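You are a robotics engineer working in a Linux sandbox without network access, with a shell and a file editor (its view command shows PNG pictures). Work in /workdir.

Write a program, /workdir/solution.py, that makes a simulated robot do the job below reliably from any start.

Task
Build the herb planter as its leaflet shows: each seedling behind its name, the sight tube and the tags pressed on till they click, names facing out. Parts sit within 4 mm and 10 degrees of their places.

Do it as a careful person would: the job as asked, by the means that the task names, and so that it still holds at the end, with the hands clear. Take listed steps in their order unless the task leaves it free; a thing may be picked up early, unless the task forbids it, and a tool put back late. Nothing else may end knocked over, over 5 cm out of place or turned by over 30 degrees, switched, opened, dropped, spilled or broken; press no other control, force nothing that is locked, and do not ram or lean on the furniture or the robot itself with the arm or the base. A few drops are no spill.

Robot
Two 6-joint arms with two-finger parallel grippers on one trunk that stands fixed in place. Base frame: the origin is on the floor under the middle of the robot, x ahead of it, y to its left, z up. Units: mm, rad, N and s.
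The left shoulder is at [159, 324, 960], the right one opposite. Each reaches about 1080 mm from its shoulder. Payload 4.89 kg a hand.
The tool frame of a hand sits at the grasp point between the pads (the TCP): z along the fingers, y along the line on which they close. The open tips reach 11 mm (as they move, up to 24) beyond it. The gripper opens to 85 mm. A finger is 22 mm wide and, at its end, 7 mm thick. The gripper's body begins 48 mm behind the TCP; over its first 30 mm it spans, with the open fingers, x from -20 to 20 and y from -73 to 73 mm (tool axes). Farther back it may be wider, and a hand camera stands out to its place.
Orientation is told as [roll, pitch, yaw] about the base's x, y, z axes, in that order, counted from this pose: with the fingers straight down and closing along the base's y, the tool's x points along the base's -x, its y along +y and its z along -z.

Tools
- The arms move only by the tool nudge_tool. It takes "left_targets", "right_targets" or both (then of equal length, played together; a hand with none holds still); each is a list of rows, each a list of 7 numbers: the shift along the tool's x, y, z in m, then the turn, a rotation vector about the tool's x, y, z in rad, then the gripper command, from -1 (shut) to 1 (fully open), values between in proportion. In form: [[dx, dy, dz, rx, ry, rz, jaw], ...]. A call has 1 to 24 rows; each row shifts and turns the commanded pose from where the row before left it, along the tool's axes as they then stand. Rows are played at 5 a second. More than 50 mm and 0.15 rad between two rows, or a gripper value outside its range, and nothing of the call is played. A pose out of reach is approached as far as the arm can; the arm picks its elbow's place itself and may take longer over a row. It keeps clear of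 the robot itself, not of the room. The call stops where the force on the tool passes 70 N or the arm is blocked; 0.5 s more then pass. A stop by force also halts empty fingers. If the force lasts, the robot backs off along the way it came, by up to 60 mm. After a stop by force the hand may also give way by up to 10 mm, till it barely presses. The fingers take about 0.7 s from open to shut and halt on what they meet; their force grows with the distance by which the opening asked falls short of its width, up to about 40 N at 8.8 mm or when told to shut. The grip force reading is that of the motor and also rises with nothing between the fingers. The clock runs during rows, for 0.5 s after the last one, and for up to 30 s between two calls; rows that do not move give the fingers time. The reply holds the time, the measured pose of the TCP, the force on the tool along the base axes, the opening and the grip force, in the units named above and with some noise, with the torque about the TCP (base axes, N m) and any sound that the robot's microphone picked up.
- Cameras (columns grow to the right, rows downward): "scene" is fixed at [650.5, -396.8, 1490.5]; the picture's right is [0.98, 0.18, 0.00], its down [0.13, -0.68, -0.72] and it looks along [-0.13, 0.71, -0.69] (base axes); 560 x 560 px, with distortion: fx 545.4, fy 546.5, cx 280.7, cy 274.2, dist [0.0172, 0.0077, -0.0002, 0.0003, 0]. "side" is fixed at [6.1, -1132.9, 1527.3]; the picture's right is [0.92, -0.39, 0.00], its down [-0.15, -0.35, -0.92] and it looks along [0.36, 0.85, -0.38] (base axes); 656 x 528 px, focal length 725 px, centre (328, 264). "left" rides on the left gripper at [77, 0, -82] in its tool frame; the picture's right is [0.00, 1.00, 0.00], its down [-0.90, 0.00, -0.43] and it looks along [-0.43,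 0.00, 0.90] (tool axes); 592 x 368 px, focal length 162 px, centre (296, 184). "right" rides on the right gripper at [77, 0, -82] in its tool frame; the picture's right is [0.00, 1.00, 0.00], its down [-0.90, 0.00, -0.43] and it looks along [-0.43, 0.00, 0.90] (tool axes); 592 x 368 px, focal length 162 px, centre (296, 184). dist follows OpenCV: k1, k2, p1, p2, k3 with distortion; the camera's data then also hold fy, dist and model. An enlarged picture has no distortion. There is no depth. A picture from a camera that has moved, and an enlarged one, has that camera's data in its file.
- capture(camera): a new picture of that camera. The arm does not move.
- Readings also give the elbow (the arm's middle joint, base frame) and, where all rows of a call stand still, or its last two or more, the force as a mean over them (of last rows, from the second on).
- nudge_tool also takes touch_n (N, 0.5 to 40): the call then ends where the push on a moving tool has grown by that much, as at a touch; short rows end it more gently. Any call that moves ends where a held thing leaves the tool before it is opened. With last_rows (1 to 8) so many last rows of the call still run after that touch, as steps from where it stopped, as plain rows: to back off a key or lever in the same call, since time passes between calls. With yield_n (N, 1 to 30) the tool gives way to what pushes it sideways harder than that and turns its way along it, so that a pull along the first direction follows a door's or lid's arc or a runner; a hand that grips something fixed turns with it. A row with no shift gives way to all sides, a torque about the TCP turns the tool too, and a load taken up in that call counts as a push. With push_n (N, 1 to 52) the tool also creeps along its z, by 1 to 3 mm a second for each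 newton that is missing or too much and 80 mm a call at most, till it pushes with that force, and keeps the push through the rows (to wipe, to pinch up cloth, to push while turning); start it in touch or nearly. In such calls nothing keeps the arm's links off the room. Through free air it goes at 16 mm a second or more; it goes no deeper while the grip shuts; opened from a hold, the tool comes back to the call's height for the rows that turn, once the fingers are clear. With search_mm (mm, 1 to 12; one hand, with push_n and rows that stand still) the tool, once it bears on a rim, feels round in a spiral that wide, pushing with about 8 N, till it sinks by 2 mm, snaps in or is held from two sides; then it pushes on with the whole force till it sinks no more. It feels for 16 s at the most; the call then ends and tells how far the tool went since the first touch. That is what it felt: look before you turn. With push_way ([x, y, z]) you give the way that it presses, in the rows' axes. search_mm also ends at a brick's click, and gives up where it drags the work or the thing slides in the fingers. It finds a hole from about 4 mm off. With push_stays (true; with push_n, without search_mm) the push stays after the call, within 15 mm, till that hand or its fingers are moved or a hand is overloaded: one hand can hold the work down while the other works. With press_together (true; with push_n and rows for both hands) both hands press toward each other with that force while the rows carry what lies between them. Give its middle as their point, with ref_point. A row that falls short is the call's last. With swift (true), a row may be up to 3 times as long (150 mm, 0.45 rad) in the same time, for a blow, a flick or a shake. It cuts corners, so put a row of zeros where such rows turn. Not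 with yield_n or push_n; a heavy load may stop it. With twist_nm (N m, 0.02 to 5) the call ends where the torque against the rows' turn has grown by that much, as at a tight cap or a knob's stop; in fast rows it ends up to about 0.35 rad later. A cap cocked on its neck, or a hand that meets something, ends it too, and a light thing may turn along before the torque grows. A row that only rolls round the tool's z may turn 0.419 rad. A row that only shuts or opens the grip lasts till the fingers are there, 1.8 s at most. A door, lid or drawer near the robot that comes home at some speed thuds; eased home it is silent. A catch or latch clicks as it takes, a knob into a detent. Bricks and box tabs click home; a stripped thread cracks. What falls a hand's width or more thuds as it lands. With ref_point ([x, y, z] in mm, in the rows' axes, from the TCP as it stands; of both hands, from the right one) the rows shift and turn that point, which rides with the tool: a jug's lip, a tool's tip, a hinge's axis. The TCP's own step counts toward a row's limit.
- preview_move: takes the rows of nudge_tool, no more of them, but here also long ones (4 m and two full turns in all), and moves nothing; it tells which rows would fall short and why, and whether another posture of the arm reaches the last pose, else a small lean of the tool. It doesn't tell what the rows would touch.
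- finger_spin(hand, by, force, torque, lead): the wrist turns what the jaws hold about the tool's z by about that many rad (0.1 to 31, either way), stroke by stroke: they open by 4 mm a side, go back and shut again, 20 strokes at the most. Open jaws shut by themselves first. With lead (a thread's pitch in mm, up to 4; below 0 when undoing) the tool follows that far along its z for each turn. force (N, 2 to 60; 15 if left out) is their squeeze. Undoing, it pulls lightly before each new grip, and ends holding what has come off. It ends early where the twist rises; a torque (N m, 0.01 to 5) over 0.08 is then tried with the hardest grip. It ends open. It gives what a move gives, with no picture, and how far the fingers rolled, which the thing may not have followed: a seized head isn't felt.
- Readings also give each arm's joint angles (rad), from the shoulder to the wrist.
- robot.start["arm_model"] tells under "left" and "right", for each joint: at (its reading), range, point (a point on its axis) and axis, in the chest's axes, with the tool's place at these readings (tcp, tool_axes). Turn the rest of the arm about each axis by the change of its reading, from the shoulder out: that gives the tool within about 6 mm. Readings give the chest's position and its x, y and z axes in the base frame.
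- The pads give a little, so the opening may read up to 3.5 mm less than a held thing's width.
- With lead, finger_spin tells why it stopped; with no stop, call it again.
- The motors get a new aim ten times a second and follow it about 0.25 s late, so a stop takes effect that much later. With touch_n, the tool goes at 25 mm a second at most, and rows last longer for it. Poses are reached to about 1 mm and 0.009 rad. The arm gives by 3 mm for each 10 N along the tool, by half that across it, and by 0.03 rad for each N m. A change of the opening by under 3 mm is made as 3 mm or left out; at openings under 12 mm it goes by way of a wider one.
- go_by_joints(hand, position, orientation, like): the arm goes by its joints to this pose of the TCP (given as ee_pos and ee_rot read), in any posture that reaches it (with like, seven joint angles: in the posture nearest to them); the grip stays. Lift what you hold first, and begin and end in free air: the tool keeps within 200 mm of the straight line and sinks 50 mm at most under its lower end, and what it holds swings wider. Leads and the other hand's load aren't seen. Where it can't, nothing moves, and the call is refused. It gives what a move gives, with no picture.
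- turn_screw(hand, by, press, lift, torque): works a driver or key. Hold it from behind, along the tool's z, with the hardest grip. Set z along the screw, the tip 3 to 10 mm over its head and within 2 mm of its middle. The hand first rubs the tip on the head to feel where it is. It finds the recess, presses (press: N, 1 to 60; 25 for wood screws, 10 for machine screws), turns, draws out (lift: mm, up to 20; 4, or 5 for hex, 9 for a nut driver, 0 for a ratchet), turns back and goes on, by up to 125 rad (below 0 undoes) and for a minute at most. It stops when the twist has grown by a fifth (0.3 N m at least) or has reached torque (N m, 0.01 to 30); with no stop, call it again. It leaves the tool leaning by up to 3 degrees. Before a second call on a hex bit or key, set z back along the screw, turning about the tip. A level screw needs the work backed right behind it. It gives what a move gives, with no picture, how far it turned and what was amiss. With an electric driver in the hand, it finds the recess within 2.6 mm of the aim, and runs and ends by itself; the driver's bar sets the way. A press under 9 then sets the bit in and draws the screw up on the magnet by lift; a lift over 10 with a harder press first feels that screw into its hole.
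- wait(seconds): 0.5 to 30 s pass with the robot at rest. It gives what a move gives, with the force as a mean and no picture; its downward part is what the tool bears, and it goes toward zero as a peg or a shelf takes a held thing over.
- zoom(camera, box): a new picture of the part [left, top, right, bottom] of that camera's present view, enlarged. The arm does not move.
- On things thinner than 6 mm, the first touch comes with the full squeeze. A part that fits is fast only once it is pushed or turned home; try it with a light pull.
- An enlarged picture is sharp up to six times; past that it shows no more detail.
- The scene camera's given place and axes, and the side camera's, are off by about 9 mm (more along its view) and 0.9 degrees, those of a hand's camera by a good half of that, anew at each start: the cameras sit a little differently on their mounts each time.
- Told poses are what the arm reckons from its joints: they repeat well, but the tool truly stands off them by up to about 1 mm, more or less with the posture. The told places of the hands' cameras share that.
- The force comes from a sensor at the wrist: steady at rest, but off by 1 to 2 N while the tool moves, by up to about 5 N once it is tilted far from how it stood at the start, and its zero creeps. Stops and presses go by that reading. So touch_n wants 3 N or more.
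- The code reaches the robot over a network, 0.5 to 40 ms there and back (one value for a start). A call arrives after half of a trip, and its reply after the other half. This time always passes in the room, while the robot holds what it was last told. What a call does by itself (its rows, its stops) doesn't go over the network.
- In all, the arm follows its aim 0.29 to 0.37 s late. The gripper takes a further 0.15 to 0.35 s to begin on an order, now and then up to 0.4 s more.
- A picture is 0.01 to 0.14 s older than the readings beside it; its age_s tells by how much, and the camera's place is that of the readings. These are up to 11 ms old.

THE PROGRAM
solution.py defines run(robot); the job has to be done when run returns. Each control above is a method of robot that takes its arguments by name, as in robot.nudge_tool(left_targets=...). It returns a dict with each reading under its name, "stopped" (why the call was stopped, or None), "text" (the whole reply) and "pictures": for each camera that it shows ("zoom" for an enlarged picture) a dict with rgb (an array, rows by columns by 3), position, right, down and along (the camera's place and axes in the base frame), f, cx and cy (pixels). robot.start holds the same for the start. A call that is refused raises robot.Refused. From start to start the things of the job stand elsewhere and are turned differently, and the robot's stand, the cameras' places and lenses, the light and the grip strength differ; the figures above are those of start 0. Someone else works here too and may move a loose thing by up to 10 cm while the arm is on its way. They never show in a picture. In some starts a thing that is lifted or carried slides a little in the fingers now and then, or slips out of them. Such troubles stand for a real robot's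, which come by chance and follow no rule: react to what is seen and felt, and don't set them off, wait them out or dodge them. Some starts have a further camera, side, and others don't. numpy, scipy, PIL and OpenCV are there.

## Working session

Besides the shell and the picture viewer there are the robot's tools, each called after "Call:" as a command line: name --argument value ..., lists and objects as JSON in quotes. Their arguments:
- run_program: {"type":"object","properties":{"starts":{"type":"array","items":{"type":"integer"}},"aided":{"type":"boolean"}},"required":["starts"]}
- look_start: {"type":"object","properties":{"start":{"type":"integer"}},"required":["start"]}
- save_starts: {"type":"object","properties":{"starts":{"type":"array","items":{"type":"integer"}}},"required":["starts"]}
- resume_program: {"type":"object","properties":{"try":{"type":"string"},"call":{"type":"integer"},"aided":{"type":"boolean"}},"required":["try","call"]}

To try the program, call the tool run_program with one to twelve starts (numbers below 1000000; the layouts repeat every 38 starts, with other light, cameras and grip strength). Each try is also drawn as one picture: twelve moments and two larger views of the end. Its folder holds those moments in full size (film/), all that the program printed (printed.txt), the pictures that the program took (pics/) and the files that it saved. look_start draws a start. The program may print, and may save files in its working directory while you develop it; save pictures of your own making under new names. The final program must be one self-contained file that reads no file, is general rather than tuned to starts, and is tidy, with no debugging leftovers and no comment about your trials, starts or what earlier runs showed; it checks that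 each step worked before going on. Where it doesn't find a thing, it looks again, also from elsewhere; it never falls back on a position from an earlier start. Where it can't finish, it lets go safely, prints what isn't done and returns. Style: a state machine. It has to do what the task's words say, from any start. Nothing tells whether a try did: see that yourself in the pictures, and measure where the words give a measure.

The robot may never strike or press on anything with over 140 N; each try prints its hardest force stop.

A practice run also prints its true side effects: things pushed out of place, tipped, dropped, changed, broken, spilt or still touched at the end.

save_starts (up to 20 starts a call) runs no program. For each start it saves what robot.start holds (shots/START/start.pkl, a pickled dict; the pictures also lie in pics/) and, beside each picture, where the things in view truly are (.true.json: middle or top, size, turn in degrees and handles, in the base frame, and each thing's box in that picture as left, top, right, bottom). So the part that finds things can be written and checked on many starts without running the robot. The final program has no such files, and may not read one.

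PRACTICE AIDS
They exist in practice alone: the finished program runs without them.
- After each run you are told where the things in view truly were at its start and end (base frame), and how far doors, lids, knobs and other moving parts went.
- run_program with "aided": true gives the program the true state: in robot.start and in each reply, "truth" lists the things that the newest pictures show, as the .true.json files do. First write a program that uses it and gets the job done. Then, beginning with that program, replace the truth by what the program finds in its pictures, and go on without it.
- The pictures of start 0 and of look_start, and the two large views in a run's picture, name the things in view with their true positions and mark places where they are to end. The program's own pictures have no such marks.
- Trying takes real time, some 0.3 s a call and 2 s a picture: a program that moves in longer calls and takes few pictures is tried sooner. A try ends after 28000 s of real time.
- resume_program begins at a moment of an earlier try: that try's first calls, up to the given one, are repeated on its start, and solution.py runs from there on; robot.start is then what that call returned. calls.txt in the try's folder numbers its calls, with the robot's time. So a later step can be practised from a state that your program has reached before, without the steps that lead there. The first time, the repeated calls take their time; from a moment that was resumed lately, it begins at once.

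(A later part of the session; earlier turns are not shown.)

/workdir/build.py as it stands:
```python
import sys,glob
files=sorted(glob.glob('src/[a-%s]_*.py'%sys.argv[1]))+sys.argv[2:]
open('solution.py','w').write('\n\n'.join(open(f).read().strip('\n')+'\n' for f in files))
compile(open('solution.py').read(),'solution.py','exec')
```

```bash
cd /workdir && sed -n 1,300p src/g_job.py
```

```text
# ------------------------------------------------------------------- the job

TABLE_HEIGHT = 740.0
PARKED = shift(350, -450, 1150) @ TOOL_DOWN
OVERVIEWS = [shift(480, 300, 1150), shift(560, 220, 1200), shift(420, 160, 1220)]
WIDE_BOX = [127, 0, 465, 210]       # the part of the hand's picture that lies clear of the fingers
SWEEP = [   # from the table's front and left edges: x, y and height; then the hand's yaw and tilt
    (185, 200, 250, 0, 0), (185, 410, 250, 0, 0), (185, 620, 250, 0, 0), (330, 640, 230, 0, -0.45),
    (385, 620, 250, 0, 0), (385, 410, 250, 0, 0), (385, 200, 250, 0, 0), (300, 170, 200, 0.35, -0.6)]
WICK_TRIES = np.array([(0, 0), (1.1, 0), (-1.1, 0), (0, 1.1), (0, -1.1)])     # along the pads and across them
MOST_SETBACKS, MOST_MOVES = 7, 24   # for one step


class Setback(Exception):
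    """A step didn't go as it should."""


class Job:
    """The state machine. Each state is a method that returns the next one."""

    def __init__(self, robot):
        self.robot, self.arm, self.camera = robot, Arm(robot), Camera()
        self.room = self.planner = self.trough = None
        self.parts = []         # every part whose place is known
        self.seated = {}        # the part in the planter for each step done
        self.move = None        # the move under way
        self.held = None        # the pose of its part in the tool's frame
        self.view = None        # a picture that the next state needs
        self.doubtful = []      # parts that were only half made out
        self.mistakes = []      # and those that turned out not to be there
        self.setbacks = self.moves = 0

    def run(self):
        state = self.park
        while state:
            try:
                state = state()
            except Exception as reason:     # a setback, a refused call or anything else: the way on is the same
                self.report(f"setback in {state.__name__}: {reason}")
                self.setbacks += 1
                state = None if state == self.finish else self.recover

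    def report(self, text):
        print(f"{self.arm.reading['time']:.0f} s: {text}")

    # --- what is known

    @property
    def todo(self):
        return [step for step in STEPS if step not in self.seated]

    @property
    def step(self):
        return self.todo[0]

    @property
    def planter(self):
        return [self.trough, *self.seated.values()]

    @property
    def loose(self):
        return [part for part in self.parts if part not in self.planter]

    @property
    def strays(self):
        """The loose parts that lie in or on the planter."""
        low = self.room.level + 4
        return [part for part in self.loose if self.trough.distance(np.array([[*part.middle[:2], low]])) < 0]

    @property
    def wanted(self):
        """The loose parts that would do for the next step."""
        return [part for part in self.strays or self.loose if part.kind == self.step.kind]

    @property
    def missing(self):
        return {kind: count - sum(part.kind == kind for part in self.parts) for kind, count in KIT.items()}

    def others(self, part):
        return [other for other in self.parts if other is not part]

    def lose(self, part, reason):
        self.parts.remove(part)
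        raise Setback(f"the {part.kind} {reason}")

    def planter_moved(self, change):
        for part in self.planter:
            part.pose = change @ part.pose

    def sight_planter(self, views, guide):
        """Measures one of the planter's parts again and moves the rest along; tells whether it was seen.

        Its double edges can fit in more than one place, so it is taken to have moved only if that fits much better."""
        still, moved, others = Part(guide.kind, guide.pose), Part(guide.kind, guide.pose), self.others(guide)
        refine(views, still, others, (1.3, 1.0, 0.8))
        still.score = evidence(views, still, others)
        track(views, moved, others, 8, 4)
        found = still if still.score > moved.score - 0.12 else moved
        if found.score > 0.4:
            self.planter_moved(found.pose @ inverse(guide.pose))
        return found.score > 0.4

    # --- looking and moving

    def picture(self, box=None):
        self.arm.rest()
        if box is None:
            return View(self.robot.capture(camera="left")["pictures"]["left"], self.camera, self.arm.width)
        return View(self.robot.zoom(camera="left", box=box)["pictures"]["zoom"], self.camera, self.arm.width)

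    def close_up(self, points, margin):
        """An enlarged picture of some points and so many mm round them."""
        local = apply(inverse(self.arm.tool() @ CAMERA_IN_TOOL @ self.camera.mount), np.atleast_2d(points))
        scale = CAMERA_FOCUS / np.maximum(local[:, 2:], 20)
        pixels = local[:, :2] * scale + CAMERA_SIZE / 2
        low, high = (np.clip(edge, 0, CAMERA_SIZE) for edge in
                     ((pixels - margin * scale).min(0), (pixels + margin * scale).max(0)))
        half = CAMERA_SIZE / 2 * np.clip(((high - low) / CAMERA_SIZE).max(), 0.18, 0.95)
        middle = np.clip((low + high) / 2, half, CAMERA_SIZE - half)
        return self.picture([int(round(value)) for value in (*(middle - half), *(middle + half))])

    def looks_at(self, target, margin, headings, part=None, **options):
        """Enlarged pictures of a point and so many mm round it, one for each row of headings that has a good one."""
        for yaws in headings:
            self.planner.roll = self.arm.joints[5]
            pose = self.planner.viewpoint(target, yaws, part, **options)
            if pose is not None:
                self.travel(pose, FULL_OPENING)
                yield self.close_up(target, margin)

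    def looks_round(self, target, margin, part=None, **options):
        """Pictures of a point from four sides, across the trough and along it."""
        sides = heading(self.trough.pose[:3, 0]) + np.array([1, 0, -1, 2])[:, None] * np.pi / 2
        return self.looks_at(target, margin, sides + (0, 0.45, -0.45), part, **options)

    def view_from(self, x, y, height, yaw=0.0, tilt=0.0):
        """A picture from a place over the table, or from as near it as the arm can safely get."""
        spots = np.linspace((x, y), (self.room.front + 200, self.room.left - 380), 20)
        turned = spin(z=yaw) @ TOOL_DOWN @ spin(y=tilt)
        poses = np.array([shift(*spot, self.room.level + height) @ turned for spot in spots])
        self.travel(poses[np.argmax(self.planner.clearance(poses, FULL_OPENING) > 12)], FULL_OPENING)
        return self.picture(WIDE_BOX)

    def sweep(self, turn=0.0):
        """Pictures that cover the kit's part of the table."""
        return [self.view_from(self.room.front + x, self.room.left - y, height, yaw if tilt else turn, tilt)
                for x, y, height, yaw, tilt in SWEEP]

    def travel(self, goal, opening=None):
        """Goes to a tool pose along a clear way, the last of it down gently; empty fingers may change their opening."""
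        arm, part = self.arm, None if self.held is None else self.move.part
        if opening is not None:
            if self.planner.clearance(arm.tool()[None], opening)[0] < 3:
                self.rise_clear()
            arm.opening = opening
        for _ in range(6):
            poses = self.planner.route(arm.tool(), goal, arm.width if part else arm.opening, part, self.held)
            if poses is None:
                raise Setback("no clear way")
            while len(poses) > 1 and np.allclose(poses[-2][:2], goal[:2], atol=0.005):
                poses.pop()
            stopped = arm.play(poses)
            if stopped and not arm.slipped:
                arm.retrace(poses)
            if not stopped and abs(poses[-1][2, 3] - goal[2, 3]) > 1:
                stopped = arm.line(goal, 25, touch_n=10)
            if not stopped:
                return arm.settle(goal)
            if not (part and arm.slipped):
                break
            self.check_hold()
        raise Setback(stopped)

    def lower(self, goal, force, step=4.0):
        """Goes straight to a pose unless it touches something; tells whether it did."""
        return self.arm.line(goal, step, touch_n=force) is not None

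    def rise(self, height, step=15.0):
        self.arm.line(shift(z=height) @ self.arm.tool(), step)

    def rise_clear(self):
        self.rise(max(0, self.room.level + 185 - self.arm.tool()[2, 3]))

    # --- states: getting to know the place

    def park(self):
        if self.arm.line(PARKED, 45, "right"):
            raise Setback("the right arm can't get out of the way")
        return self.find_table

    def find_table(self):
        for pose in OVERVIEWS:
            self.arm.line(pose @ TOOL_DOWN, 45)
            self.view = self.picture()
            self.room = find_table(self.view, TABLE_HEIGHT)
            if self.room:
                self.planner = Planner(self.room, self.parts)
                return self.survey
        raise Setback("the table isn't in sight")

    def survey(self):
        views = self.sweep(0.25 * (self.setbacks % 3 - 1) if self.setbacks else 0.0)
        trough, deck = (find_board(views, self.room, kind) for kind in ("trough", "deck"))
        if not (trough and deck):
            raise Setback("the trough or the deck isn't in sight")
        x, y = (trough.middle + deck.middle)[:2] / 2
        y = min(y, self.room.left - 290)
        around = [self.view_from(x, y, 175, yaw) for yaw in (2.2, 0.75, -0.75, -2.2)]
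        around.append(self.view_from(x - 20, y, 190, 0, -0.5))
        level, share = calibrate(around + views, self.camera, [trough, deck], self.room.level)
        room = find_table(self.view, level)
        if share < 0.45 or not room or not find_leaflet([self.view, *views], room):
            raise Setback("the pictures don't agree")
        room.leaflet_home = room.leaflet
        self.room = self.planner.room = room
        self.trough = trough
        self.parts[:] = filter(None, [trough, find_board(views, room, "deck")])
        return self.take_stock(views)

    def search(self):
        """Looks the table over again for the parts that aren't where they were."""
        self.room.width = 760 if self.setbacks > 2 else 700
        views = self.sweep((0.6, 0.0, -0.6)[self.setbacks % 3])
        self.find_planter(views)
        self.parts[:] = self.planter + [part for part in self.loose if track(views, part, self.parts, 4, 4)]
        return self.take_stock(views)

    def take_stock(self, views):
        if self.missing["deck"]:
            self.parts += filter(None, [find_board(views, self.room, "deck", (0, 20, 40, 60))])
        found = find_parts(views, self.room, self.missing, self.parts, self.mistakes)
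        self.doubtful = [part for part in found if part.score < SURE]
        self.parts += [part for part in found if part not in self.doubtful]
        return self.search_closely if any(self.missing.values()) else self.choose

    def search_closely(self):
        """Looks from all round at the doubtful parts, where the last one was lost, and at the planter."""
        for part in self.doubtful:
            if self.missing[part.kind] and self.look_for([part], part.middle) and part not in self.parts:
                self.mistakes.append(part)
        if isinstance(self.move, Move):
            kind = self.move.part.kind
            seats = [Part(kind, self.trough.pose @ step.seat)
                     for step in self.todo if family(step.kind) == family(kind)]
            for place in [self.move.part.middle] + [apply(self.trough.pose, (x, -15, 0)) for x in (-65, 65)]:
                self.look_for([seat for seat in seats if np.hypot(*(seat.middle - place)[:2]) < 70], place)
        if self.todo and not (self.wanted or self.strays):
            raise Setback(f"no {self.step.kind} in sight")
        return self.choose

    def look_for(self, guesses, place):
        """Looks near a place for the missing parts, as guessed and then in any attitude; tells whether it could."""
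        place = np.array([*place[:2], self.room.level + 40])
        kinds = [kind for kind, count in self.missing.items() if count and kind != "deck"]
        views = list(self.looks_round(place, 90, distances=(125, 160))) if kinds else []
        for kind in kinds if len(views) > 1 else ():
            part = first(guess for guess in guesses if guess.kind == kind and examine(views, guess, self.parts)) \
                or find_fallen(views, self.room, kind, place, self.parts, self.mistakes)
            if part and self.room.holds(part.middle)[0]:
                self.parts.append(part)
                if kind in HERBS and part not in guesses:
                    name_seedlings(views, [part], [herb for herb in HERBS if herb == kind or self.missing[herb]])
        return len(views) > 1

    def find_planter(self, views):
        if not self.sight_planter(views, self.trough):
            turns = [turn_about(self.trough, self.trough.pose, 0, 0, 0, rad(a)) for a in range(-30, 31, 3)]
            pose = search(views, self.trough.shape, turns, grid(120, 5), 5.0)[1]
            self.planter_moved(pose @ inverse(self.trough.pose))
            if not self.sight_planter(views, self.trough):
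                raise Setback("the planter isn't in sight")

    # --- states: what to do next

    def choose(self):
        self.moves += 1
        self.planner.roll = self.arm.joints[5]
        if self.moves > MOST_MOVES:
            return self.finish
        if not self.todo:
            self.move = self.planner.shove(0)
            return self.slide_leaflet if self.move else self.finish
        if not (self.wanted or self.strays):
            return self.search
        seat = self.trough.pose @ self.step.seat
        for part in self.wanted:    # one that slipped may have fallen into its seat
            if not self.step.clicks and part.pose[2, 2] > 0.995 and np.abs(part.pose - seat)[:3, 3].max() < 2 \
                    and (part.shape.round or part.pose[:3, 0] @ seat[:3, 0] > 0.999):
                return self.done(part, self.step)
        if self.step.kind in TAGS and any(tag.upright and not tag.read for tag in self.wanted):
            return self.read_tag
        parts = self.wanted or self.strays
        goal = (self.step, seat) if self.wanted else (None, None)
        move = self.planner.next_move(parts, self.loose, *goal)
        if move is None:
            self.mistakes += parts
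            self.parts[:] = [part for part in self.parts if part not in parts]
            raise Setback(f"no way to take the {parts[0].kind}")
        self.move = move
        return self.slide_leaflet if isinstance(move, Shove) else self.approach
```

```bash
cd /workdir && sed -n 300,600p src/g_job.py
```

```text
        return self.slide_leaflet if isinstance(move, Shove) else self.approach

    def read_tag(self):
        """Looks on which face a standing tag bears its name, and turns its frame to suit."""
        tag = self.wanted[0]
        yaws = heading(tag.pose[:3, 1]) + np.array([0, np.pi, 0.5, -0.5, np.pi + 0.5, np.pi - 0.5])
        view = first(self.looks_at(tag.middle, 45, [yaws], tag))
        if view is None:
            raise Setback(f"no place to read the {tag.kind} from")
        there = track([view], tag, self.parts)
        if not (there or hidden(view, tag, self.parts)):
            self.lose(tag, "isn't where it was")
        face, share = lettering(view, tag, self.parts)
        if not there or share is None:
            self.planner.shunned.append(view.tool)
            return self.choose
        if (share > 0.12) != (face < 0):
            tag.pose = tag.pose @ spin(z=np.pi)
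        tag.read = True
        return self.choose

    def slide_leaflet(self):
        """Pushes the leaflet's stand along by its edge, out of the hand's way or back again."""
        arm, shove, room = self.arm, self.move, self.room
        self.travel(shove.start @ shift(z=-HOVER), 0.0)
        if self.lower(shove.start, 5, 10):
            self.planner.shunned.append(shove.start)
        else:
            self.lower(shove.end, 15, 10)
            arm.line(shift(*-12 * np.sign(shove.way) * room.leaflet[:3, 1]) @ arm.tool(), 10)
            room.leaflet = room.leaflet @ shift(y=shove.way)
        arm.line(arm.tool() @ shift(z=-HOVER), 20)
        x, y = room.leaflet[:2, 3]
        if not find_leaflet([self.view_from(x - 110, y + side, 230, 0, -0.3) for side in (60, -60)], room):
            raise Setback("the leaflet isn't in sight")
        return self.choose

    # --- states: one move

    def approach(self):
        """Hovers over the part and makes sure that it lies as planned."""
        part = self.move.part
        self.travel(shift(z=HOVER) @ part.pose @ self.move.grasp, self.move.opening)
        before = part.outline
        self.view = self.close_up(before, 22)
        if not (track([self.view], part, self.parts) or hidden(self.view, part, self.parts)):
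            self.planner.shunned.append(part.pose @ self.move.grasp)
            self.lose(part, "isn't where it was")
        return self.choose if np.abs(part.outline - before).max() > 4 else self.grasp

    def grasp(self):
        arm, move, part = self.arm, self.move, self.move.part
        self.planner.shunned.append(part.pose @ move.grasp)
        if self.lower(shift(z=3) @ part.pose @ move.grasp, 5, 8):
            raise Setback("the fingers met something on their way down")
        view = self.close_up(part.outline, 10)
        if track([view], Part(part.kind, part.pose), self.others(part), 3, 4):
            refine([self.view, view], part, self.parts, (1.3, 1.0, 0.8))
        elif not hidden(view, part, self.parts):
            raise Setback(f"the {part.kind} isn't between the fingers")
        move.origin = part.pose
        arm.settle(part.pose @ move.grasp)
        soft = GRIPS["wick"].width if move.rough else move.width
        arm.grip(soft - 3.2 if part.kind == "wick" else 0.0)      # felt must keep its hole open
        if not move.fits(arm.width):
            raise Setback(f"the fingers closed to {arm.width:.0f} mm")
        held = inverse(arm.tool()) @ part.pose
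        self.held = shift(y=apply(inverse(move.grasp) - held, part.shape.middle)[1]) @ held     # the pads centre it
        self.rise(30, 10)
        self.check_hold()
        self.planner.shunned.pop()
        return self.carry

    def feel_hold(self):
        self.move.part.pose = self.arm.tool() @ self.held
        if not self.move.fits(self.arm.width):
            raise Setback(f"the {self.move.part.kind} slipped")

    def check_hold(self):
        """Makes sure that the part is in the fingers, and looks how it sits there."""
        part = self.move.part
        view = self.close_up(apply(self.arm.tool() @ self.held, part.shape.solid), 12)
        self.feel_hold()
        held = self.held if self.move.rough else in_hand(view, part, self.held, self.parts)
        if held is not None:
            self.held, part.pose = held, self.arm.tool() @ held
        elif not hidden(view, part, self.parts):
            raise Setback(f"the {part.kind} isn't seen in the fingers")

    def tool_for(self, goal):
        """The tool's pose that puts the held part at a goal."""
        if self.move.part.shape.round and goal[2, 2] > 0.9:
            goal = goal @ spin(z=heading(self.move.grasp[:3, 1]) - heading(self.held[1, :3]))
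        return goal @ inverse(self.held)

    def carry(self):
        """Brings the part over its goal: at first over the planter's rim, and the deck to one side, to hide less."""
        move = self.move
        height = 28 + self.step.lead * move.final
        if move.final and not move.aims:
            height = max(height, self.room.level + RIM + 12 - move.goal[2, 3])
        hover = shift(z=height) @ self.tool_for(move.goal)
        if move.final and move.part.kind == "deck":
            across = self.trough.pose[:3, 1]
            hover = shift(*-110 * np.sign(across[0]) * across) @ hover
        self.travel(hover)
        self.check_hold()
        landing = shift(z=4) @ self.tool_for(move.goal)
        if self.planner.room_to_land(landing[None], move.part, move.width, move.width)[0] < -2:
            raise Setback(f"the {move.part.kind} has turned too far in the fingers")
        return self.aim if move.final else self.set_down

    def let_go(self):
        """Opens the fingers as far as there is room, and lifts them off."""
        move, tool = self.move, self.arm.tool()[None]
        openings = [min(move.width + spare, FULL_OPENING) for spare in (24, 14, 9)]
        roomy = [width for width in openings if self.planner.room_to_land(tool, move.part, width, width)[0] > 1.5]
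        self.arm.grip(roomy[0] if roomy else move.width + 6)
        self.held = None
        self.rise(HOVER)

    def put_down(self, pose):
        """Lowers the held part from just over a pose until it bears, and lets go."""
        goal = self.tool_for(pose)
        self.arm.line(shift(z=20) @ goal, 10)
        self.lower(shift(z=-15) @ goal, 3, 3)
        self.let_go()
        self.move.part.pose = pose

    def set_down(self):
        part = self.move.part
        self.put_down(self.move.goal)
        if self.move.rough:
            self.parts.remove(part)
            return self.search
        view = self.close_up(part.outline, 25)
        if not (track([view], part, self.parts) or hidden(view, part, self.parts)):
            self.lose(part, "didn't stay where it was put")
        return self.choose

    def aim(self):
        """Measures the part that takes this one, from close above it."""
        move, step = self.move, self.step
        guide = self.seated.get(step.guide, self.trough)
        before = guide.pose
        entry = apply(self.trough.pose, step.entry)
        view = self.close_up(guide.outline, 8) if step.kind == "deck" else self.close_up(entry, 60)
        if not self.sight_planter([view], guide):
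            raise Setback("the planter isn't seen where it was")
        move.goal = guide.pose @ inverse(before) @ move.goal
        move.aims += 1
        return self.carry if move.aims == 1 and step.entry[2] + 28 < RIM else self.insert

    @property
    def proud(self):
        """How far the held part's foot stands over its seat."""
        return (self.arm.tool() @ self.held)[2, 3] - self.move.goal[2, 3]

    def press(self, force, **options):
        """Presses straight down; tells whether a click was heard."""
        tool = self.arm.tool()
        self.arm.play([tool] * 4, push_n=force, push_way=(-UP @ tool[:3, :3]).tolist(), **options)
        return self.arm.clicked

    def insert(self):
        """Lowers the part into its seat. If it sticks, a hard part is pressed and then feels for the way in;
        a wick, which would tip, is tried again a little to one side."""
        arm, move, step = self.arm, self.move, self.step
        goal = self.tool_for(move.goal)
        if step.kind == "wick":
            goal = shift(*WICK_TRIES[move.misses] @ np.array([np.cross(goal[:3, 1], UP), goal[:3, 1]])) @ goal
        if step.kind == "deck":
            arm.line(shift(z=step.lead + 28) @ goal, 20)
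        arm.line(shift(z=step.lead + 4) @ goal, 10)
        arm.settle(shift(z=step.lead + 4) @ goal)
        self.feel_hold()
        self.lower(shift(z=-5) @ goal, 4, 2.5)
        clicked = arm.clicked
        self.feel_hold()
        if step.kind == "wick" and step.catch < self.proud < step.lead - 0.6:   # the peg is in, but the felt binds
            arm.grip(move.width)
            self.lower(goal, 4, 2.5)
            return self.release
        if self.proud > step.catch and step.kind != "wick":
            clicked = self.press(12 if step.clicks else 9)
        if self.proud > step.catch and step.kind != "wick":
            clicked = self.press(30 if step.clicks else 10, search_mm=3)
            if self.proud < step.catch:
                dragged = shift(*(arm.tool() - goal)[:2, 3])
                self.planter_moved(dragged)
                move.goal = dragged @ move.goal
        if step.clicks and not clicked and self.proud < step.catch:
            clicked = self.press(34)
        if self.proud < step.catch and (clicked or not step.clicks):
            return self.release
        self.rise(step.lead + 28 - self.proud, 8)
        move.misses += 1
        if move.misses < (len(WICK_TRIES) if step.kind == "wick" else 3):
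            return self.carry
        raise Setback(f"the {step.kind} doesn't go home")

    def sits(self, view, step):
        """Whether a picture shows a step's part in its seat."""
        part, guide = self.seated[step], self.seated.get(step.guide, self.trough)
        if part.kind in HERBS:
            return self.sight_planter([view], guide) and plug_shows(view, part, self.parts)

        def fits():
            found, others = Part(part.kind, part.pose), self.others(part)
            there = track([view], found, others, 3, 3, 3)
            if part.kind == "deck":     # one end may ride on the trough's rim
                refine([view], found, others, (2.5, 1.5, 1.2, 1.0, 0.8), 3, 0.03)
            return there and np.abs(found.outline - part.outline).max() < 3.5

        return fits() or self.sight_planter([view], guide) and fits()

    def release(self):
        """Lets go. Unless the part has clicked home, looks whether it sits, if need be from all round."""
        part, step = self.move.part, self.step
        self.let_go()
        part.pose = self.move.goal

        def views():
            yield self.close_up(apply(part.pose, np.vstack([piece.vertices for piece in part.shape.pieces])), 30)
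            yield from self.looks_round(part.middle, part.shape.extent + 35, part)

        self.seated[step] = part
        if not (step.clicks or any(self.sits(view, step) for view in views())):
            del self.seated[step]
            self.lose(part, "isn't seen in its place")
        return self.done(part, step)

    def done(self, part, step):
        self.seated[step] = part
        self.report(f"the {part.kind} is in place")
        self.setbacks = self.moves = 0
        self.planner.shunned.clear()
        return self.choose

    # --- states: setbacks and the end

    def recover(self):
        holding = self.held is not None
        if holding and self.arm.width > 3:
            self.planner.shunned.append(self.tool_for(self.move.goal))
            return self.put_back if self.setbacks <= MOST_SETBACKS + 2 else self.finish
        if holding:
            self.held = None
            self.parts.remove(self.move.part)
        elif isinstance(self.move, Move) and self.arm.opening < self.move.width:
            self.arm.grip(self.move.opening)
        if self.setbacks > MOST_SETBACKS:
            return self.finish
        if self.trough is None:
            return self.survey if self.room else self.find_table
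        self.rise_clear()
        return self.search

    def put_back(self):
        pose = self.planner.put_away(self.move, self.held)
        pose = self.move.origin if pose is None else pose
        self.travel(shift(z=45) @ self.tool_for(pose))
        self.put_down(pose)
        return self.recover

    def finish(self):
        """Puts down whatever is still in the fingers, takes the hand clear and tells how things stand."""
        self.report("not done: " + ", ".join(step.kind for step in self.todo) if self.todo else "the planter is built")
        if self.held is not None:
            self.lower(shift(z=self.room.level - self.arm.tool()[2, 3]) @ self.arm.tool(), 3, 10)
            self.let_go()
        if self.room:
            self.rise_clear()
            self.travel(OVERVIEWS[0] @ TOOL_DOWN, FULL_OPENING)


def run(robot):
    Job(robot).run()
```

```bash
cd /workdir && python3 build.py g && awk 'length>120' solution.py | wc -l && grep -n "truth\|open(\|pickle" solution.py | head; wc -l solution.py; cp -r src src_030; cat sd.sh; cat sm.sh; ls runs | tail -15; ls runs/030_start94 | head -20
```

```text
0
2198 solution.py
# drop summary: sd.sh 021 [n] [start]
for d in runs/$1_start$3*; do echo "== $d $(grep -ac 'is in place' $d/log.txt)"; grep -a '^\*\*\|fallen\|  sweep\|Error\|examine.*True\|ROUGH' $d/log.txt | grep -av 'None cpu\|is in place\|14 of 14 \[\]' | sed 's/setback in //; s/\*\* //' | cut -c1-120 | head -${2:-14}; done
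# summary of a run: sm.sh 018
for d in runs/$1_start*; do echo "== $d $(grep -ac 'is in place' $d/log.txt)"; grep -a '^\*\*\|leaflet at\|inspect\|Traceback\|Error\|shove' $d/log.txt | grep -av 'is in place\|found 16' | cut -c1-170 | head -${2:-10}; done
029_start97
029_start98
029_start99
030_start103
030_start104
030_start105
030_start106
030_start107
030_start108
030_start109
030_start110
030_start111
030_start112
030_start113
030_start94
calls.txt
film
film.png
log.txt
meta.pkl
p000.png
p001.png
p002.png
p003.png
p004.png
p005.png
p006.png
p007.png
p008.png
p009.png
p010.png
p011.png
p012.png
p013.png
p014.png
```

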